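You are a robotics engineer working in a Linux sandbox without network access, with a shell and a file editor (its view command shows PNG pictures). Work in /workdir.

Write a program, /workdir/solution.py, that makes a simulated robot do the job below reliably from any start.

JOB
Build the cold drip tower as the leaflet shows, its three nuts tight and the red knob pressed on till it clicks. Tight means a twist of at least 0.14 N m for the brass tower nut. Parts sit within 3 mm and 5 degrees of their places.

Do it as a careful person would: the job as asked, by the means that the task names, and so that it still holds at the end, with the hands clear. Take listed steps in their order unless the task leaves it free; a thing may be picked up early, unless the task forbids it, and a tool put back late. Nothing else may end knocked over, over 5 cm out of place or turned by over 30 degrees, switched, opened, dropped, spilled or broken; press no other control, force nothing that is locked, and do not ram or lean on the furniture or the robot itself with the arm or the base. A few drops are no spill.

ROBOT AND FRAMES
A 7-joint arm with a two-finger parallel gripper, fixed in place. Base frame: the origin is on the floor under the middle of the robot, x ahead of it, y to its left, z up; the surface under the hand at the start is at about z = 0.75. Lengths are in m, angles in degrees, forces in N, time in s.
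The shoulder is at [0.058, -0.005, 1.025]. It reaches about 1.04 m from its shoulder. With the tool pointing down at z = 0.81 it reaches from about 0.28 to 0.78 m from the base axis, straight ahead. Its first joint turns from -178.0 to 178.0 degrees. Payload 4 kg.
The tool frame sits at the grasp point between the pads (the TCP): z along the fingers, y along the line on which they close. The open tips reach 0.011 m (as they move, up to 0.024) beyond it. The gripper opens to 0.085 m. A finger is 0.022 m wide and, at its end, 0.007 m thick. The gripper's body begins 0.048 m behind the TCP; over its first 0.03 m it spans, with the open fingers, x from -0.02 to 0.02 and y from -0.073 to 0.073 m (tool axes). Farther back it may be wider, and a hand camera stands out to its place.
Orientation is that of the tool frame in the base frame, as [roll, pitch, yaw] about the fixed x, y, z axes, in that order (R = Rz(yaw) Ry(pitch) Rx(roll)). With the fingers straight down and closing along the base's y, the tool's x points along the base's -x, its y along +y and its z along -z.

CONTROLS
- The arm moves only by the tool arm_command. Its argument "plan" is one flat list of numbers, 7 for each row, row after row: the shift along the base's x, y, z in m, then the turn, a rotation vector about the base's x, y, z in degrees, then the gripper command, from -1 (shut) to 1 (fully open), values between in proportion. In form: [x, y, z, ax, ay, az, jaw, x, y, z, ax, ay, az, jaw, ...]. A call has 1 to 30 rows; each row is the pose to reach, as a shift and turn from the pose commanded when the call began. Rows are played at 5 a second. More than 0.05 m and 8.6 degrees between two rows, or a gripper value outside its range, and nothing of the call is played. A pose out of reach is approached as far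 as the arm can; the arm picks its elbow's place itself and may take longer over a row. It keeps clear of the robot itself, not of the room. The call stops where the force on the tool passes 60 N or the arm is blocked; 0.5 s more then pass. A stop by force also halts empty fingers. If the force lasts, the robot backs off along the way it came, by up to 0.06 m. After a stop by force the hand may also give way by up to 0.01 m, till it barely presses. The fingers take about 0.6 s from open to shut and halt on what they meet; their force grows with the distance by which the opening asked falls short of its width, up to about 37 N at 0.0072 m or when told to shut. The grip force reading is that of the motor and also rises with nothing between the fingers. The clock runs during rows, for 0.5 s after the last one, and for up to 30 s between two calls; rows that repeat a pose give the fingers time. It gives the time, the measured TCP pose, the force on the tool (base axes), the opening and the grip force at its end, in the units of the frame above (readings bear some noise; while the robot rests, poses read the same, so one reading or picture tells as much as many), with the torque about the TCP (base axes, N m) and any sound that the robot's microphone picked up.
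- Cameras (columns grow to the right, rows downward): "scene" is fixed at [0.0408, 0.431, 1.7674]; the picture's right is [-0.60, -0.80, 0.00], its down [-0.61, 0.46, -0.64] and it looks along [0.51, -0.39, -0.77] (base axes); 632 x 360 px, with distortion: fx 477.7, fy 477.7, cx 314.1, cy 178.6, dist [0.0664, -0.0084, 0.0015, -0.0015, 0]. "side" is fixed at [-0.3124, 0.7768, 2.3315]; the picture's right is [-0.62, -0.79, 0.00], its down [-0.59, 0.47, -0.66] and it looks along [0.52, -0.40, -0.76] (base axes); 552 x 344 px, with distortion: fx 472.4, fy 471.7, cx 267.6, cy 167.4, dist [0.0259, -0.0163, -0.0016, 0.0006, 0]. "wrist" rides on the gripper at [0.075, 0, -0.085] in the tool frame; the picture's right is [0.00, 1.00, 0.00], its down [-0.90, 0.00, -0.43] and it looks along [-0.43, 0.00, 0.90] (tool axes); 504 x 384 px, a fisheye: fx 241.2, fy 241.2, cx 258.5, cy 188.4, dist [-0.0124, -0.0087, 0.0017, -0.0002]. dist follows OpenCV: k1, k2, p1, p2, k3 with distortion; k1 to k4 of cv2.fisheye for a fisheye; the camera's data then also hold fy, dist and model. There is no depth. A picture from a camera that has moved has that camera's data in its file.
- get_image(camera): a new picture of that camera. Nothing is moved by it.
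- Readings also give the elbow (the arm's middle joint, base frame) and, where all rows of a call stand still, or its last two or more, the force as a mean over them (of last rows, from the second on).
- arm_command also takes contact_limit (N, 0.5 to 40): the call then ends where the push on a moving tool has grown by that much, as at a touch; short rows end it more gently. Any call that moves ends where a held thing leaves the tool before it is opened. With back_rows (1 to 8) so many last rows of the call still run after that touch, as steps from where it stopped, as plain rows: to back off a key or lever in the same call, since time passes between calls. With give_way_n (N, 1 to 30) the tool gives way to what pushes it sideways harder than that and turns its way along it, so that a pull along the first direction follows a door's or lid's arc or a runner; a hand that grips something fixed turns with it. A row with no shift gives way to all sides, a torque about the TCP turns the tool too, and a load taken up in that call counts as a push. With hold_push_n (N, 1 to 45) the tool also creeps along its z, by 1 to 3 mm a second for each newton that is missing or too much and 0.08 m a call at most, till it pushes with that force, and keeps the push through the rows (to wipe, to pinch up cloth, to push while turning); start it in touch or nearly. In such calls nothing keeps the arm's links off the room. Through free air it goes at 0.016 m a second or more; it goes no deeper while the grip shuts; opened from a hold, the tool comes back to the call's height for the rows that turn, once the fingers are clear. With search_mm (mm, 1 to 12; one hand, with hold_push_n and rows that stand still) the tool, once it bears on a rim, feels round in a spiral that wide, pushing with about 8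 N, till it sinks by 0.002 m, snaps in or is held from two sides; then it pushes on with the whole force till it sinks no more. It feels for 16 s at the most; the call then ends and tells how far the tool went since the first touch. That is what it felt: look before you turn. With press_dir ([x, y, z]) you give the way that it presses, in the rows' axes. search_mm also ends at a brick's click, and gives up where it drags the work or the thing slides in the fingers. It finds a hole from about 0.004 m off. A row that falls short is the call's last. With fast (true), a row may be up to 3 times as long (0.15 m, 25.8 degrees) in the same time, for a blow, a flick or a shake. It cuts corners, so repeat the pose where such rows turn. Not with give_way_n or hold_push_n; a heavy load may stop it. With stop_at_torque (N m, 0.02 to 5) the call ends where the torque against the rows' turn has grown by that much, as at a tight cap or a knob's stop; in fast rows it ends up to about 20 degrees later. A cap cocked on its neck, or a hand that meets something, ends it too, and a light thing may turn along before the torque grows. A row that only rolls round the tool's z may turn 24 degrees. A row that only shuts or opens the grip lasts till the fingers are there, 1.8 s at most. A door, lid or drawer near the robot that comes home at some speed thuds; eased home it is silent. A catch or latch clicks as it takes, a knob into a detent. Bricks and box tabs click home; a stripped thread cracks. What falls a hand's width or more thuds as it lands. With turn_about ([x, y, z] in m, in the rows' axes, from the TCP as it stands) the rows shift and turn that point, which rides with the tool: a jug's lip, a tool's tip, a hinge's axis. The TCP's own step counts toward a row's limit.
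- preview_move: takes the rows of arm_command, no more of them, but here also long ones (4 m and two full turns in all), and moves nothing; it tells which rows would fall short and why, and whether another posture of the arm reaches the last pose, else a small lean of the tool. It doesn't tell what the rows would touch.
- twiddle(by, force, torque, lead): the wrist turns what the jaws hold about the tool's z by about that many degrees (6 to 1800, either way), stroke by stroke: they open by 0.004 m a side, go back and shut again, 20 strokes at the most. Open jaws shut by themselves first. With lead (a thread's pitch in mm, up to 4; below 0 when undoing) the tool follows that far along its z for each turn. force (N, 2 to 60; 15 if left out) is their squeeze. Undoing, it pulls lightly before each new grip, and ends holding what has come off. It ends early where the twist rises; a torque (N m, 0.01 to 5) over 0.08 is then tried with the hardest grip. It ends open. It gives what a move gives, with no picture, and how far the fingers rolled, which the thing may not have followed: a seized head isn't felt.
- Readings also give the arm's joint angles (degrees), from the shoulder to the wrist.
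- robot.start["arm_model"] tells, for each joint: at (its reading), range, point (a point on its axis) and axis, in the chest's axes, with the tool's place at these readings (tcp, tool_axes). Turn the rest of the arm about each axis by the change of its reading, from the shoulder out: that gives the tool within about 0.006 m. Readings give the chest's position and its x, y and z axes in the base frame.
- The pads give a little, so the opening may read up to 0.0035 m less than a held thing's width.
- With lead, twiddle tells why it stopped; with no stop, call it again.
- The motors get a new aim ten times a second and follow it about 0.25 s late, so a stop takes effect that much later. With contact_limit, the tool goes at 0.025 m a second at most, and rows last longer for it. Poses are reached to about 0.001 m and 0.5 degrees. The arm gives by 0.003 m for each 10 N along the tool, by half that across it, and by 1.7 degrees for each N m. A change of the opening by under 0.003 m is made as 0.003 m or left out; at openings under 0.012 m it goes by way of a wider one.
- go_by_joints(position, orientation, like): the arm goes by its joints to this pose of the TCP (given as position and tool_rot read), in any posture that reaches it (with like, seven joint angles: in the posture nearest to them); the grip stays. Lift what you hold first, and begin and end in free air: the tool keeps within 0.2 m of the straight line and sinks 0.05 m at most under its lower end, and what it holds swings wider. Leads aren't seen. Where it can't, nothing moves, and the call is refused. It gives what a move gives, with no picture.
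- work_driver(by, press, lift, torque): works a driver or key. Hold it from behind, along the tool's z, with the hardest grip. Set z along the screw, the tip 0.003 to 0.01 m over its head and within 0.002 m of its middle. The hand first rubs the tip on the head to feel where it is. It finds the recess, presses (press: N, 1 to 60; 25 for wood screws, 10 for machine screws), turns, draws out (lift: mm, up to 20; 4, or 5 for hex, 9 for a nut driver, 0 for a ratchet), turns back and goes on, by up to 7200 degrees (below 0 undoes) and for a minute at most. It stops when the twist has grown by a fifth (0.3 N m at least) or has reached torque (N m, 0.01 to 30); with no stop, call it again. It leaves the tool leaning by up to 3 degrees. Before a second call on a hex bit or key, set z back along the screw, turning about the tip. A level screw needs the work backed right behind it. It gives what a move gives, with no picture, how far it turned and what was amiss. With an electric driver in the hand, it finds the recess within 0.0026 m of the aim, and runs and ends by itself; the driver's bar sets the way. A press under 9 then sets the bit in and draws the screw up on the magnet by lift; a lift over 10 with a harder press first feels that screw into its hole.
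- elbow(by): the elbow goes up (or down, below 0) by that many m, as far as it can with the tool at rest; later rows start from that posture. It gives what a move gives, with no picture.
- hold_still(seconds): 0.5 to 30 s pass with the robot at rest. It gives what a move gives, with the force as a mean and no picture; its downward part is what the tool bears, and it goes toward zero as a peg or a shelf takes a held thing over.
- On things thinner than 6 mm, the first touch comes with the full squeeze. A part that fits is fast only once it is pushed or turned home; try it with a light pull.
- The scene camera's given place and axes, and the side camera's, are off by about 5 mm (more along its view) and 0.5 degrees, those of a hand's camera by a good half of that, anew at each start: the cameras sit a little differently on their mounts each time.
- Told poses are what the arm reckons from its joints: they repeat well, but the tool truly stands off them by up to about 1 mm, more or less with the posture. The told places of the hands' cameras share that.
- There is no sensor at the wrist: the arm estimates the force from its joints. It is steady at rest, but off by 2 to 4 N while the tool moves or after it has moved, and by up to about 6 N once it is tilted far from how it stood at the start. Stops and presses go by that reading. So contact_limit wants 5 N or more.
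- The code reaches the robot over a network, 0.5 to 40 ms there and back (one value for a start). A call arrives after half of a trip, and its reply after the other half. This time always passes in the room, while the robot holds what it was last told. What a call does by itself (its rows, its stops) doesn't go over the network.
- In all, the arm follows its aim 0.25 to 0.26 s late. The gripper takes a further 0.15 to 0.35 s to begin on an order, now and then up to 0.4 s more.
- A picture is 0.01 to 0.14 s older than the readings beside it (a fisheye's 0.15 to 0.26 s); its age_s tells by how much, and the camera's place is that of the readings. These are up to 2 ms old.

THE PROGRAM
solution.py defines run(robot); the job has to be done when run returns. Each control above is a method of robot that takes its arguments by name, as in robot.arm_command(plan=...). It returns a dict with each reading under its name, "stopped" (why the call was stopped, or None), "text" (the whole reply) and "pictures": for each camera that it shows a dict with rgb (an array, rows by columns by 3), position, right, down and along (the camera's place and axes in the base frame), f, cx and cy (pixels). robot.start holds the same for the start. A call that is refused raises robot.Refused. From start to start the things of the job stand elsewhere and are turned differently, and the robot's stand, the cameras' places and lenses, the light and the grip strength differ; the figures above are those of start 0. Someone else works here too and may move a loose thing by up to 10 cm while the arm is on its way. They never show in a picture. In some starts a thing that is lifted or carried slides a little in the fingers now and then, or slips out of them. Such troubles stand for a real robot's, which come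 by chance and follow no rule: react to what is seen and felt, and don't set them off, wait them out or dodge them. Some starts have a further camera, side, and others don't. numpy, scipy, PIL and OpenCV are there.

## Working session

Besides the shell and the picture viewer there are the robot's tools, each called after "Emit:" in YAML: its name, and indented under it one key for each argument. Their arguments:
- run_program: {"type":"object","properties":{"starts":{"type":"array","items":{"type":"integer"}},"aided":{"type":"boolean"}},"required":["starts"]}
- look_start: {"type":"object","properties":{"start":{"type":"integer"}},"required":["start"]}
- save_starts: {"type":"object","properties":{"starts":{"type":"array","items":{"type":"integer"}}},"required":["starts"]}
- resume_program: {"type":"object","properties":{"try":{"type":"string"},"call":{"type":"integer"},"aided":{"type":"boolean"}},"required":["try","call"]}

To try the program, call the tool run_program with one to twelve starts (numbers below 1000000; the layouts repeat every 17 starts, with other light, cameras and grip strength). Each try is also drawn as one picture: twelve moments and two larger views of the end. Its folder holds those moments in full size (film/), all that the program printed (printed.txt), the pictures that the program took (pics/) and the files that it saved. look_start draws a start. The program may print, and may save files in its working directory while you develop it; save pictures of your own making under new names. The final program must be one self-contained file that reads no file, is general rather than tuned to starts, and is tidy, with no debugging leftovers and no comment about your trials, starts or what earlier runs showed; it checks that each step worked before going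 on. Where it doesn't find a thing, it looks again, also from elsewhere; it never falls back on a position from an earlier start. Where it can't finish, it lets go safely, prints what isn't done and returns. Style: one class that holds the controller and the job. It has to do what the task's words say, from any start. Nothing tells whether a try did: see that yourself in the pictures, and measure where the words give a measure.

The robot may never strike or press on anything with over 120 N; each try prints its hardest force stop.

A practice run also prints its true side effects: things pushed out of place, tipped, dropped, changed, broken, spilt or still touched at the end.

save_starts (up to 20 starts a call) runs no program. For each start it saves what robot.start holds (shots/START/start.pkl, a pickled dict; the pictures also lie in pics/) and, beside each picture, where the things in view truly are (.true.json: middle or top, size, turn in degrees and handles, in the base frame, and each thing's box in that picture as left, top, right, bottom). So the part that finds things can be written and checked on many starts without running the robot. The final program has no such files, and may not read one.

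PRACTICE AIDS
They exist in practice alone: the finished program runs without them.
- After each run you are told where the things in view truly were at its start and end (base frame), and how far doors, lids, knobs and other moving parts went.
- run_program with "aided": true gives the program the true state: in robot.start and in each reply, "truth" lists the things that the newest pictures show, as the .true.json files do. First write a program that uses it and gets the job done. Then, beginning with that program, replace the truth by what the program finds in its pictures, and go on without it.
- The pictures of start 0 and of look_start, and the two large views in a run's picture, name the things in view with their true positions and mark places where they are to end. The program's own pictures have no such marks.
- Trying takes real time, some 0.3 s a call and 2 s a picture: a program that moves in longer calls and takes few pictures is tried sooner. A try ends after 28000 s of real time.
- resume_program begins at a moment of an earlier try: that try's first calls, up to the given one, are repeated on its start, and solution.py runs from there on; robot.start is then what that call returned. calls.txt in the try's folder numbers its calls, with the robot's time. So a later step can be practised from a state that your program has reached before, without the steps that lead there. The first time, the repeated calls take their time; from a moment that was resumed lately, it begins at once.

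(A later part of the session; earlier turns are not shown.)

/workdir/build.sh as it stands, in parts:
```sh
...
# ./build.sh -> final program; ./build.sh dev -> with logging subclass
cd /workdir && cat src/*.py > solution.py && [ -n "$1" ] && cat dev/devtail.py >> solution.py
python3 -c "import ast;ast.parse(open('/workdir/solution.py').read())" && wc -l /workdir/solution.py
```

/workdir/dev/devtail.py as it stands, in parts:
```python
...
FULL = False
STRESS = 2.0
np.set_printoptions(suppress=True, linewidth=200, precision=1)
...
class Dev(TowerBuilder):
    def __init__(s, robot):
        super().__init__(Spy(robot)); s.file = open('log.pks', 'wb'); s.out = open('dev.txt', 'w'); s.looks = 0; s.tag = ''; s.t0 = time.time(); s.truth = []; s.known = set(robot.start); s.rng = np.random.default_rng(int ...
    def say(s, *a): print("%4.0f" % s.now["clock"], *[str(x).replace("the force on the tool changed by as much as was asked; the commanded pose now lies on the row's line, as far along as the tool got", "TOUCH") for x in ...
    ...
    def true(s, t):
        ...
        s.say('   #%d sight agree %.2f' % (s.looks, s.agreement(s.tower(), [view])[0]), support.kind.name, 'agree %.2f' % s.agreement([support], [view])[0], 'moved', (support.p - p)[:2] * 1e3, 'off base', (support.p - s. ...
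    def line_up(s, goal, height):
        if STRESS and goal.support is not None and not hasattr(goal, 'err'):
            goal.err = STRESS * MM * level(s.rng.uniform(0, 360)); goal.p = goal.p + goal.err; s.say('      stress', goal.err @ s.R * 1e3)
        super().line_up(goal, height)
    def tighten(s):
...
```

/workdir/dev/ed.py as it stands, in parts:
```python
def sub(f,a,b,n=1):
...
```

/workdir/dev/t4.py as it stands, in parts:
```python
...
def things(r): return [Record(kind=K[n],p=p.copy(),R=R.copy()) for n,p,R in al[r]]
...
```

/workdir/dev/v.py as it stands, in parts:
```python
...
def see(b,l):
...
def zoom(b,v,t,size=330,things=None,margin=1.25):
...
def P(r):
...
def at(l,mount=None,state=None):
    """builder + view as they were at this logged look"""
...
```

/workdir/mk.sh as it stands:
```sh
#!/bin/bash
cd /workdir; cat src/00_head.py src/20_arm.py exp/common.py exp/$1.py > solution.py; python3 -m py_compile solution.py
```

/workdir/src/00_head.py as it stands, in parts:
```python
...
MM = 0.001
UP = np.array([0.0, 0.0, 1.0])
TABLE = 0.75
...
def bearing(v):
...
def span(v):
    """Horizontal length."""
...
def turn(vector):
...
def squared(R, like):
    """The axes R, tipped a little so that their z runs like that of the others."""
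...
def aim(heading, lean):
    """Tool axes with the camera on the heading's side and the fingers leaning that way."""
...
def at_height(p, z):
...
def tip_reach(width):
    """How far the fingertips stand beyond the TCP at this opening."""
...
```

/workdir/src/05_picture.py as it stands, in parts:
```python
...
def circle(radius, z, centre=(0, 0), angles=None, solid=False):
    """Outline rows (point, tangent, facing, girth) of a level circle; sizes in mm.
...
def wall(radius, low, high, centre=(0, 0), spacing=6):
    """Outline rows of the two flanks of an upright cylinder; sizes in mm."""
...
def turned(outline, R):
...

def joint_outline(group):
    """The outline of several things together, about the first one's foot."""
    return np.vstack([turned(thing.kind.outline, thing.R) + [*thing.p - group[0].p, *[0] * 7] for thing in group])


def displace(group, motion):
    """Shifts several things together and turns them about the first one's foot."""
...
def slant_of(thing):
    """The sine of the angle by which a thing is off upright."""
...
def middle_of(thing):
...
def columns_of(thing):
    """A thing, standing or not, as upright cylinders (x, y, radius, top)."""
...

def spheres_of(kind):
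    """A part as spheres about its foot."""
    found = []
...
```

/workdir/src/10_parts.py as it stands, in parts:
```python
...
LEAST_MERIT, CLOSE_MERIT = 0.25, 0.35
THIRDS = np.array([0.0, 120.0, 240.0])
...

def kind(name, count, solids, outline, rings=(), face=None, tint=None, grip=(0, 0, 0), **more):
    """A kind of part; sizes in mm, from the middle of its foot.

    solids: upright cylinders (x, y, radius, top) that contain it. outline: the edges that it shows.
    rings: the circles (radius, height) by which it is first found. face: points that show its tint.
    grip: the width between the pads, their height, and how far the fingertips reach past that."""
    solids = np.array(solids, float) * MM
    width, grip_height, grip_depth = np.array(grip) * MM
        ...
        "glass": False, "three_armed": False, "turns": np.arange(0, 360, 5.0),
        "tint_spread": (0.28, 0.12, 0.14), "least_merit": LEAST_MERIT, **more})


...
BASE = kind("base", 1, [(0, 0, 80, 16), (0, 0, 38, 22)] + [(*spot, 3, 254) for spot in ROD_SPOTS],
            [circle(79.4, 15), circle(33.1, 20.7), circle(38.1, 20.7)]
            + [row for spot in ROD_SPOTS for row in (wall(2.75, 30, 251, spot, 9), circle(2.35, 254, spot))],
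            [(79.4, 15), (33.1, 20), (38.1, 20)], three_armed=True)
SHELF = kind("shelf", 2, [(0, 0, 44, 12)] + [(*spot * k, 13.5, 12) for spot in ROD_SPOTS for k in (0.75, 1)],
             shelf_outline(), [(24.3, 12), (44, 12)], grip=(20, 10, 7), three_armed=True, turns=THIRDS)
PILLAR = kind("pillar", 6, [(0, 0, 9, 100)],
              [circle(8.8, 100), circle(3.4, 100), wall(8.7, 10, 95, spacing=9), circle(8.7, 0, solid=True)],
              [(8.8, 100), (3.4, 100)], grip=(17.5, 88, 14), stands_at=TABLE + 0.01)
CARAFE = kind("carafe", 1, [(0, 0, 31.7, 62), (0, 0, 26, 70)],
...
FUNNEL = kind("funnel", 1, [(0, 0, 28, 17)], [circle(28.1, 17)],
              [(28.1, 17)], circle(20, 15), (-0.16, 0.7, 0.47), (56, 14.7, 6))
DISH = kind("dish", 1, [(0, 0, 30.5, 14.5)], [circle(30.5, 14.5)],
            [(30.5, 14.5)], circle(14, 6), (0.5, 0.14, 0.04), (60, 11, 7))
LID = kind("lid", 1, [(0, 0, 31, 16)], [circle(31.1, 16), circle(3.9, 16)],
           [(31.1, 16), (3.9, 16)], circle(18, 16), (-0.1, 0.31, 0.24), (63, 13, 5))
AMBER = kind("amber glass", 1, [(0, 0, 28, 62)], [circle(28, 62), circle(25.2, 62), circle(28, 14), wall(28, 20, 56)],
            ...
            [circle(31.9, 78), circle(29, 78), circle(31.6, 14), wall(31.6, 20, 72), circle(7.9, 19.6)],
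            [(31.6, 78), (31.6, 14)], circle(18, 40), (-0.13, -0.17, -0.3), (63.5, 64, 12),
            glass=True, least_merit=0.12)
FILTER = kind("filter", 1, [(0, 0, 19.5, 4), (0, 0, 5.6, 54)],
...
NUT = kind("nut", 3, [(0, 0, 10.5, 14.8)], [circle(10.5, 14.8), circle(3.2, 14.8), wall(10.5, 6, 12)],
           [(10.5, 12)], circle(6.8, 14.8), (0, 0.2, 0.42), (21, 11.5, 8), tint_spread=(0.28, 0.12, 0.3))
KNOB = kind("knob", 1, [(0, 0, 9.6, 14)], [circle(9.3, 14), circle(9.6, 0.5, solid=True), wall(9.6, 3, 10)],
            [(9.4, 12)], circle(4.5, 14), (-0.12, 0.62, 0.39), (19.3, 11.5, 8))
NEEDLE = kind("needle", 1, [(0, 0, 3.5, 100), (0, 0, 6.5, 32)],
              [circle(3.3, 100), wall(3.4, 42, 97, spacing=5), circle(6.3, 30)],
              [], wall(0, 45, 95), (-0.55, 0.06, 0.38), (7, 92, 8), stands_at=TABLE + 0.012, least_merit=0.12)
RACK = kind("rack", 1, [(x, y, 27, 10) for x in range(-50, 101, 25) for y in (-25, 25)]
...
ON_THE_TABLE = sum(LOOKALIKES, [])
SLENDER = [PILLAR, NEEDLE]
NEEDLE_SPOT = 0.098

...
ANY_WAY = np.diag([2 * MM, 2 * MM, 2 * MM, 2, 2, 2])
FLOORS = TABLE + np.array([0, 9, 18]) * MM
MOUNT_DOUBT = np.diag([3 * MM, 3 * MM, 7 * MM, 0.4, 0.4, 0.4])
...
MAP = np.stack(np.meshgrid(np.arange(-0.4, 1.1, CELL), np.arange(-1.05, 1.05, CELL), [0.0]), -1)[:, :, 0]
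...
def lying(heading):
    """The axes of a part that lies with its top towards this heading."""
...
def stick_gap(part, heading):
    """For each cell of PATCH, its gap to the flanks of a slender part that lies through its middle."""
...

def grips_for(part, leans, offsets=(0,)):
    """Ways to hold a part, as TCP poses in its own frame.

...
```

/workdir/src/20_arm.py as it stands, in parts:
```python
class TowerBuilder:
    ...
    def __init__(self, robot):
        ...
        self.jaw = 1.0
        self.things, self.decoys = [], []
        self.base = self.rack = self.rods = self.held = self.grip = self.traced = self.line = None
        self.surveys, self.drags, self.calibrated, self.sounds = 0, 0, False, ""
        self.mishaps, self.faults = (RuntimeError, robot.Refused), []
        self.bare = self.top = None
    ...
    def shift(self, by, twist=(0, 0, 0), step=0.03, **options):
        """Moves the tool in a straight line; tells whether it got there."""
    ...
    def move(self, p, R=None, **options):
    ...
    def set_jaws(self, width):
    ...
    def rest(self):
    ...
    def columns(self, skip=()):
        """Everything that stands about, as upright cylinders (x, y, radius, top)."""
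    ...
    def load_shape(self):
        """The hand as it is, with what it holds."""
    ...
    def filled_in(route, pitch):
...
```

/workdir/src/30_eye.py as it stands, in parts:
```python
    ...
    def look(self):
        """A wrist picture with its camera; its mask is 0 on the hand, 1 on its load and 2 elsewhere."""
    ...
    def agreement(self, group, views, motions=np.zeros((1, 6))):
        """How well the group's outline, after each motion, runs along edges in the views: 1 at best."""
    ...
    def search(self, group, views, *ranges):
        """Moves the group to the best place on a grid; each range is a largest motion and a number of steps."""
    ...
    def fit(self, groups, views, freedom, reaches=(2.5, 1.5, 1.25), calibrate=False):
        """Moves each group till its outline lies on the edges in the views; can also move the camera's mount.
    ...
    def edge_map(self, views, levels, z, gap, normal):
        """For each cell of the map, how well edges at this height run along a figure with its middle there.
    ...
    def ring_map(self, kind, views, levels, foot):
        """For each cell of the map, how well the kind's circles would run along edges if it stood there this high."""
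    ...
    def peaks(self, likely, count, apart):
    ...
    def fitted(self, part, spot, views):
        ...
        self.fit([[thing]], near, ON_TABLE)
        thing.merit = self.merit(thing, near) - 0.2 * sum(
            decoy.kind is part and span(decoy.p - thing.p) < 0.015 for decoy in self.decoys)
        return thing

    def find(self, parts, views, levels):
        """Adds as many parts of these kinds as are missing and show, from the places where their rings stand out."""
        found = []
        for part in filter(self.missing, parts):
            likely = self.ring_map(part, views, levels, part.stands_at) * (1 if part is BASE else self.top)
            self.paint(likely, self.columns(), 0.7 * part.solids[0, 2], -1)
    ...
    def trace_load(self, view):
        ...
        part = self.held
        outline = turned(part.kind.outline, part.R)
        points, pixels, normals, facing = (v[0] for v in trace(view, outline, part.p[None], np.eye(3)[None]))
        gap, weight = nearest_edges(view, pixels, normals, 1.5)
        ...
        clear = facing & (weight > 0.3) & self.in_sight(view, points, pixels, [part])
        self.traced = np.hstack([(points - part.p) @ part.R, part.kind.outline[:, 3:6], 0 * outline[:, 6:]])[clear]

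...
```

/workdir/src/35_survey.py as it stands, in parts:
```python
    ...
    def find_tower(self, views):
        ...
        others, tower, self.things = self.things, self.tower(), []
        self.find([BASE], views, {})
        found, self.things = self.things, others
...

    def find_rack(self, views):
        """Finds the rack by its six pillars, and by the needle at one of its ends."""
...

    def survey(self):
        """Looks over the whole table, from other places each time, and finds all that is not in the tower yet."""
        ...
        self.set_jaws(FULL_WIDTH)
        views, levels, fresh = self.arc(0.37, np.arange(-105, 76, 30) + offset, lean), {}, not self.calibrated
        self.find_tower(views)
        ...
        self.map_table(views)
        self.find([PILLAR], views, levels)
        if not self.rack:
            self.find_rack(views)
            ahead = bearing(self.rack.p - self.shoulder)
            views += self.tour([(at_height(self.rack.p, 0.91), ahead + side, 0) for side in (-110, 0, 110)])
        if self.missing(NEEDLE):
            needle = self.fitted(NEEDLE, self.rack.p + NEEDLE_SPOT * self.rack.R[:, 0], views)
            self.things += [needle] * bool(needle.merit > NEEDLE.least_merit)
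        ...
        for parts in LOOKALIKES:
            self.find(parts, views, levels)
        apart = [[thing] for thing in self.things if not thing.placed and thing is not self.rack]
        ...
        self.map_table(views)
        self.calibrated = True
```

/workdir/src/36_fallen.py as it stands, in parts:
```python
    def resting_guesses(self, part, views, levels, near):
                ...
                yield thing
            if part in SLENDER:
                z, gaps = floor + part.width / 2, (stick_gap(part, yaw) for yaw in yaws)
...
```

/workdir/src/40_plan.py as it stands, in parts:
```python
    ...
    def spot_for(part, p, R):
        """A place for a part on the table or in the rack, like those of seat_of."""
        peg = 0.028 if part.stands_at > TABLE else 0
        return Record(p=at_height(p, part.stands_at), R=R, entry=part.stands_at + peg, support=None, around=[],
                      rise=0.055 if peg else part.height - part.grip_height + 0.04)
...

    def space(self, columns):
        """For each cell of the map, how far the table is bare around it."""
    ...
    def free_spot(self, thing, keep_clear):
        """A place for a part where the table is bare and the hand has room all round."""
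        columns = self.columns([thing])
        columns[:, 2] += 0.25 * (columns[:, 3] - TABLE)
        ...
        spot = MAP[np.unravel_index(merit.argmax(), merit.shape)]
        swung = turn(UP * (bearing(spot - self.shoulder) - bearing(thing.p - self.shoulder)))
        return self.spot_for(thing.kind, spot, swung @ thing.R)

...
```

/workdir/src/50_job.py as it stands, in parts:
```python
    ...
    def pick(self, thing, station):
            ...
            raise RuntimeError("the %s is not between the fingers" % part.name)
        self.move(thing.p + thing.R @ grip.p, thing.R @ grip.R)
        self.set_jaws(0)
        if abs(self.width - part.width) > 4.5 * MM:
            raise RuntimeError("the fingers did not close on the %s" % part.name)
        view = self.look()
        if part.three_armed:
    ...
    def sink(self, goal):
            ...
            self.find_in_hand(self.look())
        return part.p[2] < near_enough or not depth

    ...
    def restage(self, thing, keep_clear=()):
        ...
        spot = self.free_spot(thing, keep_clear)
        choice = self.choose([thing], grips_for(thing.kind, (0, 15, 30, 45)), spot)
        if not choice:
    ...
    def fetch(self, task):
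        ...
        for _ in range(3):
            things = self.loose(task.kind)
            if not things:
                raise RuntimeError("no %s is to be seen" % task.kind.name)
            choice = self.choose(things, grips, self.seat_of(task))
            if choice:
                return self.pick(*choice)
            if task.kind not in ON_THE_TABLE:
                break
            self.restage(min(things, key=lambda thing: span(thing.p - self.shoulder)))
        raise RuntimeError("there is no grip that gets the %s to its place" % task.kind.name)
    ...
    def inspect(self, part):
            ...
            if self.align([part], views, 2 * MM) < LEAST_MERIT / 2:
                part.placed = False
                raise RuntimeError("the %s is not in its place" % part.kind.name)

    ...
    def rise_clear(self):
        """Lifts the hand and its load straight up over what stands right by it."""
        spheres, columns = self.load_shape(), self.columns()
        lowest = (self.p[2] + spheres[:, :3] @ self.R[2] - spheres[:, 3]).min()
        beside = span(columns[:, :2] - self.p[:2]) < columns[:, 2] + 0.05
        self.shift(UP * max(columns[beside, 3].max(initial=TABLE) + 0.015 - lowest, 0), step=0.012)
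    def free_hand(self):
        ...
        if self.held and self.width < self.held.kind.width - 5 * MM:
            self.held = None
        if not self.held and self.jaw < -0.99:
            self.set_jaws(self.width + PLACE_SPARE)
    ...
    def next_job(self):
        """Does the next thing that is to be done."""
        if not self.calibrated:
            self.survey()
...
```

```bash
cd /workdir && python3 - <<'E'
import glob,re,collections
import numpy as np
M=collections.defaultdict(list); H=collections.defaultdict(list)
for f in sorted(glob.glob('runs/02[3-6]_*/dev.txt')):
    state=''
    for l in open(f):
        if 'PICK' in l: state='pick'
        if ' sink ' in l: state='after'
        if 'SURVEY' in l or 'DRAG' in l: state=''
        m=re.search(r'#(\d+) confirm (.*?) (\d+) agree (-?\d\.\d\d)',l)
        if m and state and m[2]!='base': (M if state=='after' else H)[m[2]].append((float(m[4]),f[5:16].replace('_start',':')+'#'+m[1]))
for T in (M,H):
  for k,v in T.items():
    v.sort(); print(k,len(v),'med %.2f'%np.median([a for a,_ in v]),' '.join('%.2f(%s)'%(a,b) for a,b in v[:6]))
  print()
E
grep -nE "PICK|MISHAP|sink|NOTE|confirm pillar 1" runs/026_start63/dev.txt | cut -c1-150 | sed -n 8,60p
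```

```text
filter 16 med 0.79 0.60(023:18#65) 0.66(026:63#176) 0.76(026:41#103) 0.76(026:49#64) 0.77(026:43#67) 0.77(026:53#77)
funnel 20 med 0.83 0.75(024:27#40) 0.75(026:49#28) 0.77(024:31#30) 0.77(026:43#28) 0.79(026:40#28) 0.80(024:23#28)
nut 48 med 0.67 0.50(024:23#107) 0.50(024:25#106) 0.53(024:31#120) 0.53(026:49#133) 0.54(024:27#128) 0.55(024:23#119)
knob 14 med 0.74 0.67(026:49#157) 0.72(024:23#143) 0.72(024:26#146) 0.72(024:27#152) 0.73(024:31#151) 0.73(026:43#145)
carafe 18 med 0.77 0.61(024:46#47) 0.62(026:63#63) 0.65(023:29#39) 0.65(024:31#23) 0.71(024:23#22) 0.71(026:49#22)
pillar 83 med 0.52 -0.07(026:63#109) -0.00(026:63#112) 0.27(024:46#91) 0.30(026:63#203) 0.37(024:27#58) 0.39(026:49#46)
shelf 26 med 0.82 0.29(026:63#164) 0.65(026:49#115) 0.74(024:23#101) 0.75(024:31#108) 0.75(024:46#170) 0.76(024:27#110)
amber glass 16 med 0.78 0.66(026:63#170) 0.69(026:49#58) 0.70(024:27#71) 0.72(024:25#62) 0.76(024:31#72) 0.76(026:40#114)
dish 17 med 0.72 0.31(026:43#79) 0.34(026:63#185) 0.56(026:49#91) 0.57(024:23#77) 0.58(024:31#84) 0.68(024:25#74)
blue glass 11 med 0.82 0.71(024:23#125) 0.76(024:31#133) 0.80(024:27#134) 0.81(024:26#128) 0.81(026:49#139) 0.82(026:43#127)
needle 11 med 0.61 0.58(024:23#131) 0.59(024:46#200) 0.59(026:49#145) 0.61(024:25#130) 0.61(024:31#139) 0.61(024:34#153)
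lid 11 med 0.74 0.69(024:21#132) 0.72(024:25#136) 0.73(024:23#137) 0.73(024:31#145) 0.73(026:49#151) 0.74(024:26#140)

carafe 52 med 0.61 0.28(023:29#112) 0.28(023:29#96) 0.45(023:29#95) 0.47(023:18#19) 0.47(024:31#19) 0.48(023:19#42)
funnel 52 med 0.82 0.66(024:26#24) 0.69(026:43#24) 0.72(024:26#23) 0.73(023:19#19) 0.73(026:43#23) 0.73(026:49#24)
pillar 243 med 0.72 0.03(026:63#258) 0.58(024:26#41) 0.59(026:43#41) 0.60(026:63#104) 0.61(024:25#44) 0.61(026:49#29)
shelf 87 med 0.90 0.09(026:40#158) 0.17(026:40#172) 0.19(026:40#187) 0.23(026:40#68) 0.23(026:40#82) 0.86(023:18#49)
amber glass 44 med 0.69 0.49(026:40#104) 0.50(026:40#103) 0.54(023:18#55) 0.57(024:21#54) 0.58(024:23#54) 0.60(024:23#53)
filter 47 med 0.69 0.03(024:34#66) 0.53(023:22#66) 0.53(026:49#59) 0.54(024:25#63) 0.57(023:18#60) 0.58(023:18#66)
dish 48 med 0.88 0.03(026:49#65) 0.05(023:20#68) 0.79(024:31#80) 0.82(024:26#72) 0.83(024:31#79) 0.83(026:41#105)
nut 142 med 0.71 0.13(023:19#147) 0.13(023:19#163) 0.14(023:19#178) 0.16(023:19#194) 0.16(023:19#210) 0.17(023:19#132)
blue glass 30 med 0.62 0.45(023:18#120) 0.47(023:18#121) 0.51(024:26#123) 0.53(024:26#124) 0.53(024:27#130) 0.53(024:31#128)
needle 30 med 0.59 0.52(024:26#130) 0.53(024:31#134) 0.54(023:22#133) 0.55(024:27#135) 0.55(024:27#136) 0.55(026:49#141)
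lid 30 med 0.78 0.61(023:18#132) 0.66(023:22#138) 0.67(024:27#142) 0.68(023:18#133) 0.68(024:27#141) 0.68(026:49#147)
knob 36 med 0.71 0.43(024:25#138) 0.52(024:21#134) 0.59(024:26#142) 0.63(026:43#140) 0.63(026:43#141) 0.63(026:49#153)

53: 388    sink True off [-0.1 -1.1  0. ] F [0.4 3.2 3.5]
55: 392 PICK nut [ 429.6 -338. ] lean 0 gap 12.0 [-43.  40.  -0.  93.   0.  47.  48.] real 300 call 263
63: 424    sink True off [-0.2  0.3 -0.4] F [-0.1  2.3  0. ]
65: 427 PICK nut [ 308.8 -396.4] lean -0 gap 12.0 [-58.  37.  -0. 100.   0.  43.  45.] real 326 call 292
73: 458    sink True off [ 0.2 -0.  -0. ] F [1.  2.1 0.3]
75: 461 PICK knob [ 413.3 -430.2] lean 0 gap 12.0 [-51.  46.  -0.  80.   0.  54.  46.] real 350 call 320
83: 495    sink True off [-0.6  0.4  0.1] F [-0.1  1.  -0.5]
88: 546 PICK carafe [  10.4 -578.8] lean -5 gap 12.0 [-94.  48.  -0.  67.   4.  69.  41.] real 405 call 372
99: 590    sink True off [ 0.7 -0.6 -0. ] F [ 2.5  2.5 -0.5]
102: 598 PICK funnel [  42.  -460.5] lean -5 gap 12.0 [-91.  38.  -0.  98.   5.  48.  41.] real 445 call 402
117: 640    sink True off [-1.2 -1.8 -0.1] F [ 0.1  1.7 -1. ]
120: 646 PICK pillar [ 534.2 -238.2] lean 58 gap 12.0 [-44.  32.  -2. 137.  37. -49.  -7.] real 485 call 434
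121: 661    #98 confirm pillar 1 agree 0.64 moved [-0.9 -0.3] -0.0 TRUE-EST [0.7 0.4 0. ] tilt 0
122: 665    #99 confirm pillar 1 agree 0.62 moved [-0.3  0.1] 0.0 TRUE-EST [1.  0.3 0. ] tilt 0
137: 704    sink True off [ 1.5 -0.9 -0.1] F [ 0.   0.2 -1.8]
139: 715    #103 confirm pillar 1 agree 0.41 moved [-0.1 -0.6] -0.0 TRUE-EST [-0.4 -0.4  0. ] tilt 0
140: 715 PICK pillar [ 571.6 -205. ] lean 58 gap 12.0 [-49.  37.  -1. 121.  79. -50. -26.] real 553 call 470
141: 728    #104 confirm pillar 1 agree 0.60 moved [-1.2 -0.6] -0.0 TRUE-EST [0.6 0.6 0. ] tilt 0
142: 732    #105 confirm pillar 1 agree 0.67 moved [0.3 0.1] 0.0 TRUE-EST [0.2 0.5 0. ] tilt 0
167: 823    sink True off [12.2 17.2  0.2] F [-2.5  1.1 -0.7]
169: 834    #109 confirm pillar 1 agree -0.07 moved [ 3.1 -1.1] 0.0 TRUE-EST [ 15.3 -54.9 -42. ] tilt 90
173: 846    #112 confirm pillar 1 agree -0.00 moved [ 2.6 -3.3] 0.0 TRUE-EST [ 15.3 -50.9 -42. ] tilt 90
174: 846 MISHAP the pillar is not in its place
180: 901 PICK pillar [ 608.9 -172.5] lean 58 gap 12.0 [  8.  40.  -0. 112. -88. -52.  34.] real 752 call 566
181: 922    #126 confirm pillar 1 agree 0.65 moved [-0.9  0.7] -0.0 TRUE-EST [ 0.  -0.3  0. ] tilt 0
182: 926    #127 confirm pillar 1 agree 0.71 moved [ 0.1 -0.3] 0.0 TRUE-EST [-0.1  0.   0. ] tilt 0
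196: 955    sink True off [ 0.7  0.2 -0.2] F [2.1 1.9 0.9]
198: 970    #131 confirm pillar 1 agree 0.42 moved [-0.5 -0.4] 0.0 TRUE-EST [-0.8  0.1  0. ] tilt 0
199: 970 PICK pillar [ 643.6 -211. ] lean 58 gap 12.0 [  4.  43.  -1. 102. -94. -53.  42.] real 818 call 601
200: 985    #132 confirm pillar 1 agree 0.71 moved [-1.   0.2] 0.0 TRUE-EST [ 0.4 -0.3  0. ] tilt 0
201: 989    #133 confirm pillar 1 agree 0.71 moved [ 0.1 -0.2] -0.0 TRUE-EST [ 0.3 -0.1  0. ] tilt 0
216:1029    sink True off [ 1.5 -0.3 -1. ] F [-0.7  2.9  0.5]
218:1044    #137 confirm pillar 1 agree 0.50 moved [-0.  -0.4] -0.0 TRUE-EST [-0.5  0.2  0. ] tilt 0
219:1044 PICK shelf [488.1 -45. ] lean 0 gap 12.0 [ -9.  31.  -0. 113.   0.  36. -48.] real 902 call 637
223:1060 MISHAP stopped in row 2: the held thing left the tool; the commanded pose is now the measured one
229:1117 PICK shelf [487.4 -49.6] lean 0 gap 12.0 [-10.  32.  -0. 112.   0.  36. -46.] real 960 call 699
252:1211    sink False off [-0.7 -5.6 32.4] F [-0.1 -2.4  7.1]
253:1217    NOTE draw_out True
290:1347    sink False off [-14.   23.5  20.6] F [-3.6 -3.   8.4]
291:1353    NOTE draw_out True
312:1416    sink True off [ 3.  -0.9 -9.8] F [-1.9  0.6  0.7]
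315:1422 PICK amber glass [ 119.1 -356.5] lean 0 gap 12.0 [-81.  23.  -0. 117.   0.  40.   1.] real 1574 call 787
326:1456    sink True off [ 0.  -0.7 -4.2] F [ 0.3  0.5 -0.7]
329:1462 PICK filter [ 289.1 -574.3] lean 0 gap 12.0 [-68.  51.  -0.  61.   0.  68.  -2.] real 1611 call 816
340:1494    sink True off [-0.2  0.2 -4.1] F [-0.6  1.  -0.5]
343:1500 PICK dish [ 129.6 -548.8] lean 0 gap 12.0 [-83.  46.  -0.  81.   0.  53.  -2.] real 1644 call 844
354:1531    sink True off [ 0.1  0.2 -3.6] F [-0.3 -0.3  0.3]
359:1544 PICK pillar [ 569.3 -277.7] lean 25 gap 12.0 [-29.  29.  -1. 101.   2.  25.  -4.] real 1685 call 882
360:1551    #186 confirm pillar 1 agree 0.82 moved [-0.5  0.3] -0.0 TRUE-EST [0.3 0.4 0. ] tilt 0
361:1556    #187 confirm pillar 1 agree 0.85 moved [-0.2 -0.1] -0.0 TRUE-EST [0.5 0.5 0. ] tilt 0
378:1583    sink True off [ 0.9 -2.5 -1.4] F [ 1.4 -2.9  2.2]
382:1597    #194 confirm pillar 1 agree 0.39 moved [-0.  -0.2] -0.0 TRUE-EST [ -0.5   0.3 -12. ] tilt 0
383:1597 PICK pillar [ 606.5 -244.2] lean 25 gap 12.0 [-24.  31.  -0.  97.   1.  27.  -2.] real 1782 call 927
```

```bash
cd /workdir && cat > dev/t34.py <<'E'
exec(open('dev/v.py').read())
ims=[]
for r in ('026_start49','026_start53'):
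    ls=P(r)
    for n,l in ls.items():
        if any(x[0]=='needle' and x[4] for x in l['things']) and len(ims)<4:
            b,v=at(l); ims.append(zoom(b,v,b.held,330,things=[b.base],margin=1.0)); print(r,n,l['tag'])
ls=P('026_start49')
for n in (15,16,17,9):
    b,v=at(ls[n],state=ls[19],mount=ls[19]['mount']); t=[t for t in b.things if t.kind is NEEDLE][0]; ims.append(zoom(b,v,t,330,things=[b.base],margin=1.3))
cv2.imwrite('/tmp/a.png',np.vstack([np.hstack(ims[:4]),np.hstack(ims[4:])])[...,::-1])
E
python3 dev/t34.py; ls exp tmp pics | head -40
```

```text
026_start49 143 lifted
026_start49 144 held
026_start53 135 lifted
026_start53 136 held
exp:
common.py
e1.py
e2.py
e3.py
e4.py
e5.py

pics:

tmp:
all0.png
all1.png
cal.pkl
cand.pkl
m.png
m2.png
s0_scene.png
s0_side.png
s0_wrist.png
```

View /tmp/a.png

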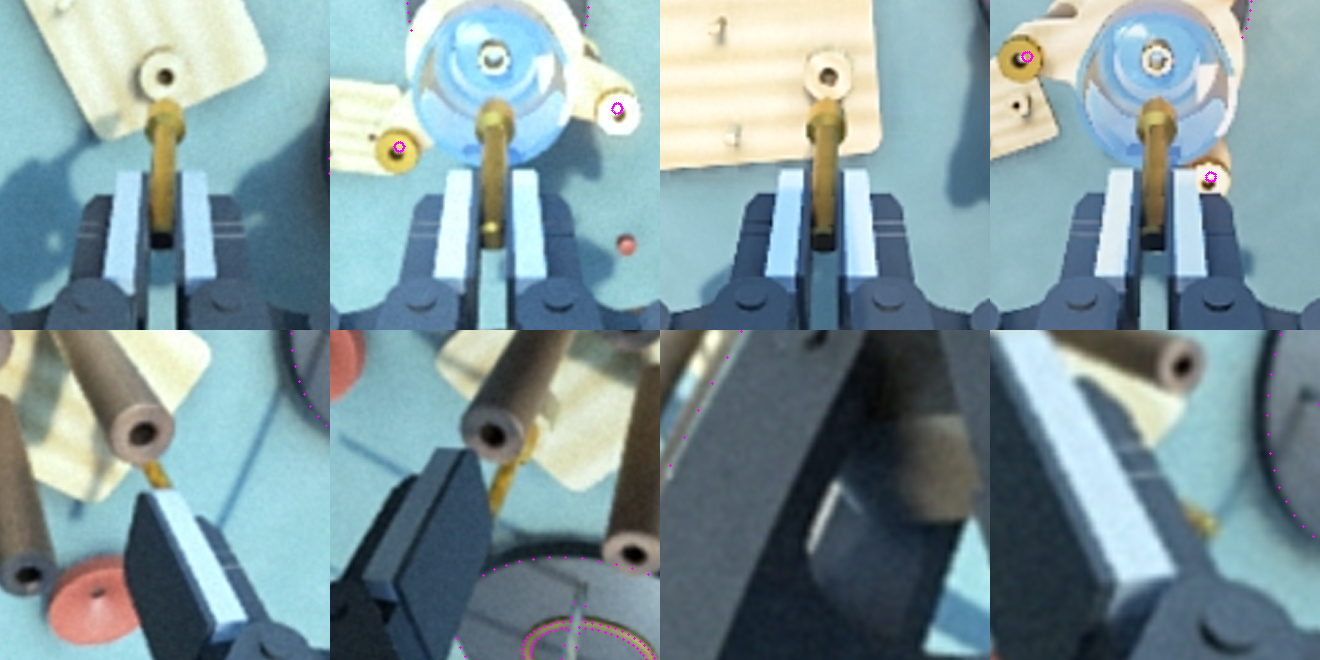

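```bash
cd /workdir && cp -r src /tmp/src_026b && python3 - <<'E'
exec(open('dev/ed.py').read())
f='src/10_parts.py'
sub(f,'''    rings: the circles (radius, height) by which it is first found. face: points that show its tint.
''','''    rings: the circles (radius, height) by which it is first found. face: points that show its tint.
    least_merit: how well it must match to count as found. flanks: its outline when it lies, if it is slender.
''')
sub(f,'''def kind(name, count, solids, outline, rings=(), face=None, tint=None, grip=(0, 0, 0), **more):''','''def kind(name, count, solids, outline, rings=(), face=None, tint=None, grip=(0, 0, 0), least_merit=LEAST_MERIT, **more):''')
sub(f,'''"tint_spread": (0.28, 0.12, 0.14), "least_merit": LEAST_MERIT, **more})''','''"tint_spread": (0.28, 0.12, 0.14), "least_merit": least_merit, "flanks": [], **more})''')
sub(f,'grip=(20, 10, 7), three_armed=True, turns=THIRDS)','grip=(20, 10, 7), least_merit=0.5, three_armed=True, turns=THIRDS)')
sub(f,'''[(8.8, 100), (3.4, 100)], grip=(17.5, 88, 14), stands_at=TABLE + 0.01)''','''[(8.8, 100), (3.4, 100)], grip=(17.5, 88, 14), least_merit=0.36, stands_at=TABLE + 0.01,
              flanks=[wall(8.7, 2, 98, spacing=3), circle(8.7, 0, solid=True), circle(8.7, 100, solid=True)])''')
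sub(f,'(-0.16, 0.7, 0.47), (56, 14.7, 6))','(-0.16, 0.7, 0.47), (56, 14.7, 6), 0.4)')
sub(f,'(0.5, 0.14, 0.04), (60, 11, 7))','(0.5, 0.14, 0.04), (60, 11, 7), 0.45)')
sub(f,'(-0.1, 0.31, 0.24), (63, 13, 5))','(-0.1, 0.31, 0.24), (63, 13, 5), 0.38)')
sub(f,'''(63.5, 64, 12),
            glass=True, least_merit=0.12)''','''(63.5, 64, 12), 0.15, glass=True)''')
sub(f,'(21, 11.5, 8), tint_spread','(21, 11.5, 8), 0.32, tint_spread')
sub(f,'(-0.12, 0.62, 0.39), (19.3, 11.5, 8))','(-0.12, 0.62, 0.39), (19.3, 11.5, 8), 0.32)')
sub(f,'''(7, 92, 8), stands_at=TABLE + 0.012, least_merit=0.12)''','''(7, 92, 8), 0.15, stands_at=TABLE + 0.012,
              flanks=[wall(3.4, 34, 98, spacing=3), wall(6.3, 16, 28, spacing=2), circle(3.3, 100, solid=True)])''')
sub(f,'SLENDER = [PILLAR, NEEDLE]\n','')
sub(f,'''def grips_for(part, leans''','''def grips_from_side(part):
    """Ways to hold a slender part that lies, with the fingertips just clear of what it lies on."""
    grips = []
    for (rank, lean), back in itertools.product(enumerate((72, 80, 65, 88)), (0, 0.015, 0.03, 0.045)):
        R = aim(0, lean)
        depth = (max(part.width / 2, 5 * MM) - 2.5 * MM - 0.008 * R[0, 0]) / R[0, 2]
        p = UP * (part.grip_height - back) - R[:, 2] * (tip_reach(part.width) - depth)
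        grips.append(Record(p=p, R=R, cost=0.5 * MM * rank + 0.1 * back))
    return grips


def grips_for(part, leans''')

f='src/05_picture.py'
sub(f,'''    return np.vstack([turned(thing.kind.outline, thing.R) + [*thing.p - group[0].p, *[0] * 7] for thing in group])''','''    return np.vstack([turned(own_outline(thing), thing.R) + [*thing.p - group[0].p, *[0] * 7] for thing in group])''')
sub(f,'''def joint_outline(group):''','''def lies(thing):
    return slant_of(thing) > 0.7 and len(thing.kind.flanks) > 0


def own_outline(thing):
    return np.vstack(thing.kind.flanks) if lies(thing) else thing.kind.outline


def joint_outline(group):''')
f='src/30_eye.py'
sub(f,'''        outline = turned(part.kind.outline, part.R)
''','''        outline = joint_outline([part])
''')
sub(f,'part.kind.outline[:, 3:6], 0 * outline','outline[:, 3:6] @ part.R, 0 * outline')
sub('src/36_fallen.py','if part in SLENDER:','if part.flanks:')
E
cat > dev/t32.py <<'E'
exec(open('dev/v.py').read())
def surveys(ls):
    out=[];cur=[]
    for n,l in ls.items():
        if l['tag']=='survey': cur.append(n)
        elif cur: out.append(cur); cur=[]
    return out
ims=[]
for r,k,first in (('026_start41',PILLAR,66),('026_start63',PILLAR,None)):
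    ls=P(r); S=surveys(ls); s=[x for x in S if x[0]==first][0] if first else S[2]
    print(r,s[0],s[-1]); b,_=at(ls[s[-1]+1]); views=[see(b,ls[n]) for n in s]; old=[see(b,ls[n]) for n in S[0]]
    tr=[t for n in s for t in ls[n]['truth'] if t['tilt']>2][0]; C=np.array(tr['centre']); print(tr)
    b.map_table(views); near=(span(MAP-C)<.35)*b.top
    b.paint(near,np.vstack([np.zeros((0,4))]+[columns_of(t) for t in b.things if t.kind is k]),0,0)
    t0=time.time(); G=list(b.resting_guesses(k,views,{},near)); t1=time.time()
    for g in G: g.p0=middle_of(g); b.settle(g,b.nearest(views,g.p),3); g.old=b.agreement([g],b.nearest(old,g.p))[0]
    print(len(G),t1-t0,time.time()-t1)
    for g in sorted(G,key=lambda g:-g.merit)[:9]: print('  %.2f old %.2f'%(g.merit,g.old),'err',(C-middle_of(g))*1e3,'moved',(middle_of(g)-g.p0)*1e3,'tilt %.0f'%np.degrees(np.arccos(g.R[2,2])),'yaw %.0f'%bearing(g.R[:,2]))
    g=max(G,key=lambda g:g.merit-max(g.old,0)); ims+=[zoom(b,v,g,330,margin=1.6) for v in b.nearest(views,g.p,4)]
cv2.imwrite('/tmp/a.png',np.vstack([np.hstack(ims[i:i+4]) for i in (0,4)])[...,::-1])
E
python3 dev/t32.py
```

```text
026_start41 66 79
{'name': 'wooden pillar', 'centre': [0.429, -0.194, 0.768], 'size': [0.018, 0.018, 0.1], 'yaw': 152.0, 'tilt': 90, 'foot_top_z': [0.757, 0.78]}
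30 7.951592206954956 7.488754510879517
  0.63 old -0.08 err [-0.74 -0.86 -1.42] moved [ 1.74  0.86 -7.33] tilt 90 yaw -118
  0.62 old -0.08 err [-0.77 -0.89 -1.5 ] moved [ 1.77 -1.11  1.75] tilt 90 yaw -118
  0.61 old -0.08 err [-0.8  -0.89 -1.47] moved [ 1.8  -1.11  1.72] tilt 90 yaw 62
  0.61 old -0.08 err [-0.79 -0.9  -1.29] moved [ 1.79  0.9  -7.46] tilt 90 yaw 62
  0.59 old -0.04 err [ 3.92 -5.25  6.46] moved [-10.92 -20.75   2.79] tilt 88 yaw -126
  0.58 old -0.04 err [ 4.77 -4.32  2.86] moved [-13.77 -17.68 -11.61] tilt 87 yaw 53
  0.58 old -0.08 err [ 2.47 -3.62  6.78] moved [-11.47 -18.38 -15.53] tilt 98 yaw -123
  0.56 old -0.11 err [ 2.88 -4.56  8.67] moved [0.12 0.56 0.58] tilt 80 yaw 58
  0.55 old 0.54 err [-277.57   18.64    8.79] moved [16.57 -6.64 -8.54] tilt 105 yaw -120
026_start63 113 125
{'name': 'wooden pillar', 'centre': [0.518, -0.396, 0.774], 'size': [0.018, 0.018, 0.1], 'yaw': -180.0, 'tilt': 90, 'foot_top_z': [0.763, 0.786]}
30 7.41845703125 7.5952465534210205
  0.58 old 0.00 err [-3.33  1.17  1.57] moved [-0.67 -3.17 -4.32] tilt 90 yaw -92
  0.56 old 0.02 err [-3.36  1.01  1.27] moved [-0.64 -3.01 -4.02] tilt 91 yaw 88
  0.52 old 0.05 err [ -10.88 -180.92   24.07] moved [ 22.88  10.92 -17.82] tilt 99 yaw -131
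  0.51 old 0.04 err [ -11.06 -180.38   23.9 ] moved [ 7.06 -1.62 -8.65] tilt 97 yaw -131
  0.50 old 0.36 err [ -36.95 -190.34   24.56] moved [14.95 -7.66 -9.31] tilt 86 yaw 34
  0.48 old -0.01 err [ -13.22 -179.31   23.5 ] moved [ 11.22  -8.69 -26.25] tilt 94 yaw -130
  0.48 old 0.45 err [ 51.   222.51  22.39] moved [ 11.    -0.51 -16.14] tilt 98 yaw 38
  0.48 old 0.04 err [ -11.26 -180.49   22.86] moved [ 7.26 -1.51 -7.61] tilt 84 yaw 49
  0.48 old 0.05 err [ -11.43 -187.47   18.76] moved [  9.43  -0.53 -21.51] tilt 82 yaw 46
```

View /tmp/a.png

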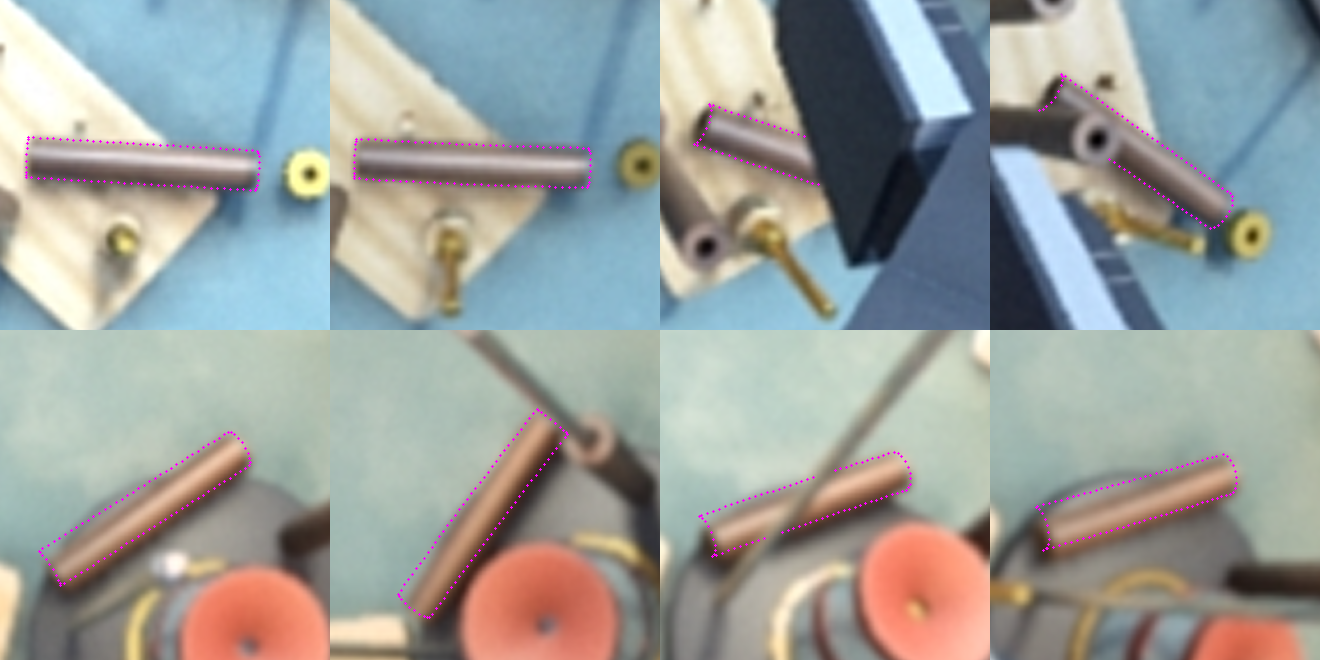

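```bash
cd /workdir && cat > src/36_fallen.py <<'E'

    def resting_guesses(self, part, views, levels, near):
        """Likely poses for a part that has fallen on the table, the rack or the base; a slender one may lie."""
        yaws = np.arange(0, 180, 5.0)
        for floor in FLOORS:
            for cell in self.peaks(self.ring_map(part, views, levels, floor) * near, 2, 0.02) if len(part.rings) else ():
                thing = Record(kind=part, p=at_height(MAP[cell], floor), R=np.eye(3), placed=False)
                if part.three_armed:
                    self.search([thing], self.nearest(views, thing.p), ([0, 0, 0, 0, 0, 60], 30))
                yield thing
            if part.flanks:
                z, gaps = floor + part.width / 2, (stick_gap(part, yaw) for yaw in yaws)
                maps = np.dstack([self.edge_map(views, levels, z, gap, yaw + 90) for gap, yaw in zip(gaps, yaws)])
                for cell, end in itertools.product(self.peaks(maps.max(2) * near, 5, 0.025), (0, 180)):
                    R = lying(yaws[maps[cell].argmax()] + end)
                    yield Record(kind=part, p=at_height(MAP[cell], z) - R[:, 2] * part.height / 2, R=R, placed=False)

    def settle(self, thing, views, doubt):
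        """Fits a thing that may rest at any height and slant, by ever finer trials of chance about its middle.

        It counts against the fit if it reaches into the table, or lies along edges that were there at first."""
        chance = np.random.default_rng(0)
        for scale in np.geomspace(doubt, 0.3, 6):
            motions = np.vstack([np.zeros(6), chance.normal(0, scale, (200, 6)) @ ANY_WAY])
            motions[:, :3] += np.outer(motions[:, :3] @ thing.R[:, 2], thing.R[:, 2]) * slant_of(thing)
            motions[:, :3] -= np.cross(np.radians(motions[:, 3:]), middle_of(thing) - thing.p)
            displace([thing], motions[self.agreement([thing], views, motions).argmax()])
        self.fit([[thing]], views, ANY_WAY)
        if slant_of(thing) < 0.06:
            thing.R = squared(thing.R, np.eye(3))
        sunk = max(TABLE - lowest_of(spheres_of(thing.kind), thing.p, thing.R), 0)
        thing.merit = self.agreement([thing], views)[0] - 60 * max(sunk - 2 * MM, 0) - self.distrust(thing)
        if lies(thing):
            thing.merit -= max(self.agreement([thing], self.nearest(self.first_views, thing.p))[0], 0)
        thing.p = thing.p + UP * sunk

    def find_fallen(self, views, levels):
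        """Finds the part that was dropped and no longer stands as it did; the likeliest places get a close look."""
        near = self.top * (span(MAP - self.dropped.p) < FALL_RANGE)
        self.paint(near, self.columns([self.base, self.rack]), 0, 0)
        guesses = list(self.resting_guesses(self.dropped.kind, views, levels, near))
        for guess in guesses:
            self.settle(guess, self.nearest(views, guess.p), 3)
        for _ in range(3):
            if not guesses or max(guess.merit for guess in guesses) < LEAST_MERIT:
                return
            spot = middle_of(max(guesses, key=lambda guess: guess.merit))
            alike = [guess for guess in guesses if span(middle_of(guess) - spot) < 0.025]
            guesses = [guess for guess in guesses if span(middle_of(guess) - spot) >= 0.025]
            close = self.views_round(spot)
            for guess in alike:
                self.settle(guess, close or self.nearest(views, spot), 2)
            best = max(alike, key=lambda guess: guess.merit)
            if best.merit > max(best.kind.least_merit, 0.4):
                self.dropped = best
                self.things.append(best)
                return
E
python3 - <<'E'
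exec(open('dev/ed.py').read())
f='src/05_picture.py'
sub(f,'''def spheres_of(kind):''','''def lowest_of(spheres, p, R):
    return (p[2] + spheres[:, :3] @ R[2] - spheres[:, 3]).min()


def spheres_of(kind):''')
f='src/10_parts.py'
sub(f,'FLOORS = TABLE + np.array([0, 9, 18]) * MM','FLOORS, FALL_RANGE = TABLE + np.array([0, 9, 18]) * MM, 0.4')
sub(f,'depth = (max(part.width / 2, 5 * MM) - 2.5 * MM','depth = (part.width / 2 - 2.5 * MM')
f='src/20_arm.py'
sub(f,'''        self.things, self.decoys = [], []
        self.base = self.rack = self.rods = self.held = self.grip = self.traced = self.line = None
        self.surveys, self.drags, self.calibrated, self.sounds = 0, 0, False, ""
''','''        self.things, self.decoys, self.first_views = [], [], []
        self.base = self.rack = self.rods = self.held = self.dropped = self.grip = self.traced = self.line = None
        self.surveys, self.drags, self.sounds = 0, 0, ""
''')
f='src/30_eye.py'
sub(f,'''        thing.merit = self.merit(thing, near) - 0.2 * sum(
            decoy.kind is part and span(decoy.p - thing.p) < 0.015 for decoy in self.decoys)
        return thing

    def find(self, parts, views, levels):
        """Adds as many parts of these kinds as are missing and show, from the places where their rings stand out."""''','''        thing.merit = self.merit(thing, near) - self.distrust(thing)
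        return thing

    def distrust(self, thing):
        """What counts against a find at a place where the hand has come for such a part in vain."""
        return 0.15 * sum(decoy.kind is thing.kind and span(decoy.p - thing.p) < 0.015 for decoy in self.decoys)

    def find(self, parts, views, levels, where):
        """Adds as many parts of these kinds as are missing and show, from the places where their rings stand out."""''')
sub(f,"* (1 if part is BASE else self.top)","* where")
f='src/35_survey.py'
sub(f,"self.find([BASE], views, {})","self.find([BASE], views, {}, 1)")
sub(f,"{}, not self.calibrated","{}, not self.first_views")
sub(f,"self.find([PILLAR], views, levels)","self.find([PILLAR], views, levels, span(MAP - self.rack.p) < 0.08 if self.rack else self.top)")
sub(f,'''            ahead = bearing(self.rack.p - self.shoulder)
            views += self.tour([(at_height(self.rack.p, 0.91), ahead + side, 0) for side in (-110, 0, 110)])
''','''            views += self.views_round(self.rack.p)
''')
sub(f,"self.find(parts, views, levels)","self.find(parts, views, levels, self.top)")
sub(f,'''        self.calibrated = True
''','''        self.first_views = self.first_views or views
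        if self.dropped and self.missing(self.dropped.kind):
            self.find_fallen(views, levels)
''')
sub(f,'''    def find_rack(self''','''    def views_round(self, spot):
        ahead = bearing(spot - self.shoulder)
        return self.tour([(at_height(spot, 0.91), ahead + side, 0) for side in (-110, 0, 110)])

    def find_rack(self''')
f='src/40_plan.py'
sub(f,'''        peg = 0.028 if part.stands_at > TABLE else 0
        return Record(p=at_height(p, part.stands_at), R=R, entry=part.stands_at + peg, support=None, around=[],''','''        peg = 0.028 if part.stands_at > TABLE and p[2] > TABLE + 5 * MM and R[2, 2] > 0.99 else 0
        return Record(p=p, R=R, entry=p[2] + peg, support=None, around=[],''')
sub(f,'''    def space(self, columns):''','''    def choose_for(self, things, grips, goal):
        """As choose, but a part that lies is taken from the side, and a pillar by either end."""
        thing = things[0]
        if not lies(thing):
            return self.choose(things, grips, goal)
        choice = self.choose([thing], grips_from_side(thing.kind), goal)
        if choice or thing.kind is not PILLAR:
            return choice
        thing.p, thing.R = thing.p + thing.R[:, 2] * PILLAR.height, thing.R * [1, -1, -1]
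        return self.choose([thing], grips_from_side(PILLAR), goal)

    def space(self, columns):''')
sub(f,'''        """A place for a part where the table is bare and the hand has room all round."""
''','''        """A place for a part where the table is bare and the hand has room all round; for the needle, its holder."""
        if thing.kind is NEEDLE:
            return self.spot_for(NEEDLE, at_height(self.holder(), NEEDLE.stands_at), np.eye(3))
''')
sub(f,'''        swung = turn(UP * (bearing(spot - self.shoulder) - bearing(thing.p - self.shoulder)))
        return self.spot_for(thing.kind, spot, swung @ thing.R)''','''        swing = bearing(spot - self.shoulder) - bearing(thing.p - self.shoulder)
        return self.spot_for(thing.kind, at_height(spot, TABLE), turn(UP * (bearing(thing.R[:, 0]) + swing)))''')
f='src/35_survey.py'
sub(f,"self.fitted(NEEDLE, self.rack.p + NEEDLE_SPOT * self.rack.R[:, 0], views)","self.fitted(NEEDLE, self.holder(), views)")
sub(f,'''    def survey(self):''','''    def holder(self):
        return self.rack.p + NEEDLE_SPOT * self.rack.R[:, 0]

    def survey(self):''')
f='src/50_job.py'
sub(f,'''        self.move(thing.p + thing.R @ grip.p, thing.R @ grip.R)
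        self.set_jaws(0)
''','''        self.move(thing.p + thing.R @ grip.p, thing.R @ grip.R)
        if lies(thing):
            self.shift(-UP * 3 * MM, step=0.5 * MM, contact_limit=5)
        self.set_jaws(0)
''')
sub(f,"choice = self.choose([thing], grips_for(thing.kind, (0, 15, 30, 45)), spot)","choice = self.choose_for([thing], grips_for(thing.kind, (0, 15, 30, 45)), spot)")
sub(f,'''            things = self.loose(task.kind)
            if not things:
                raise RuntimeError("no %s is to be seen" % task.kind.name)
            choice = self.choose(things, grips, self.seat_of(task))
            if choice:
                return self.pick(*choice)
            if task.kind not in ON_THE_TABLE:
                break
''','''            things = [thing for thing in self.loose(task.kind) if thing is self.dropped] or self.loose(task.kind)
            if not things:
                raise RuntimeError("no %s is to be seen" % task.kind.name)
            choice = self.choose_for(things, grips, self.seat_of(task))
            if choice:
                return self.pick(*choice)
            if task.kind not in ON_THE_TABLE and things[0] is not self.dropped:
                break
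''')
sub(f,'''                part.placed = False
''','''                part.placed, self.dropped = False, part
''')
sub(f,'''        spheres, columns = self.load_shape(), self.columns()
        lowest = (self.p[2] + spheres[:, :3] @ self.R[2] - spheres[:, 3]).min()
''','''        lowest, columns = lowest_of(self.load_shape(), self.p, self.R), self.columns()
''')
sub(f,'''            self.held = None
        if not self.held and''','''            self.things = [thing for thing in self.things if thing is not self.held]
            self.dropped, self.held = self.held, None
        if not self.held and''')
sub(f,"if not self.calibrated:","if not self.first_views:")
sub(f,"        return part.p[2] < near_enough or not depth","        return not depth or part.p[2] < near_enough and span(part.p - goal.p) < 7 * MM")

f='dev/devtail.py'
sub(f,'''    def line_up(s, goal, height):''','''    def hop(s, goal):
        s.say('      HOP from', (s.held.p - goal.p) * 1e3); ok = super().hop(goal); s.say('      HOP', ok, (s.held.p - goal.p) * 1e3); return ok
    def find_fallen(s, views, levels):
        s.tag = 'fallen'; s.say('   FALLEN', s.dropped.kind.name, 'lost at', s.dropped.p * 1e3, 'from #%d' % (s.looks + 1)); super().find_fallen(views, levels)
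        t = s.dropped; s.say('   FALLEN found', not s.missing(t.kind), 'merit %.2f' % t.merit, middle_of(t) * 1e3, 'tilt %.1f' % np.degrees(np.arccos(t.R[2, 2])), s.true(t))
    def follow(s, route, spheres, columns):
        if s.held and s.held.kind.name in s.drops:
            s.drops.remove(s.held.kind.name); path = s.filled_in(route, 0.01); k = max(int(len(path) * s.rng.uniform(0.05, 0.6)), 12)
            super().follow(list(path[:k]), spheres, columns); s.say('DROP', s.held.kind.name, s.held.p * 1e3)
            s.set_jaws(s.width + 0.012); s.rest(); s.set_jaws(0); raise RuntimeError('dropped on purpose')
        super().follow(route, spheres, columns)
    def line_up(s, goal, height, *a):''')
sub(f,"super().line_up(goal, height)","super().line_up(goal, height, *a)")
sub(f,"s.known = set(robot.start);","s.known = set(robot.start); s.drops = list(DROPS);")
sub(f,"STRESS = 2.0","STRESS = 1.5\nDROPS = ['pillar', 'needle']")
E
grep -n calibrated src/*.py; ./build.sh dev
```

```text
1629 /workdir/solution.py
```

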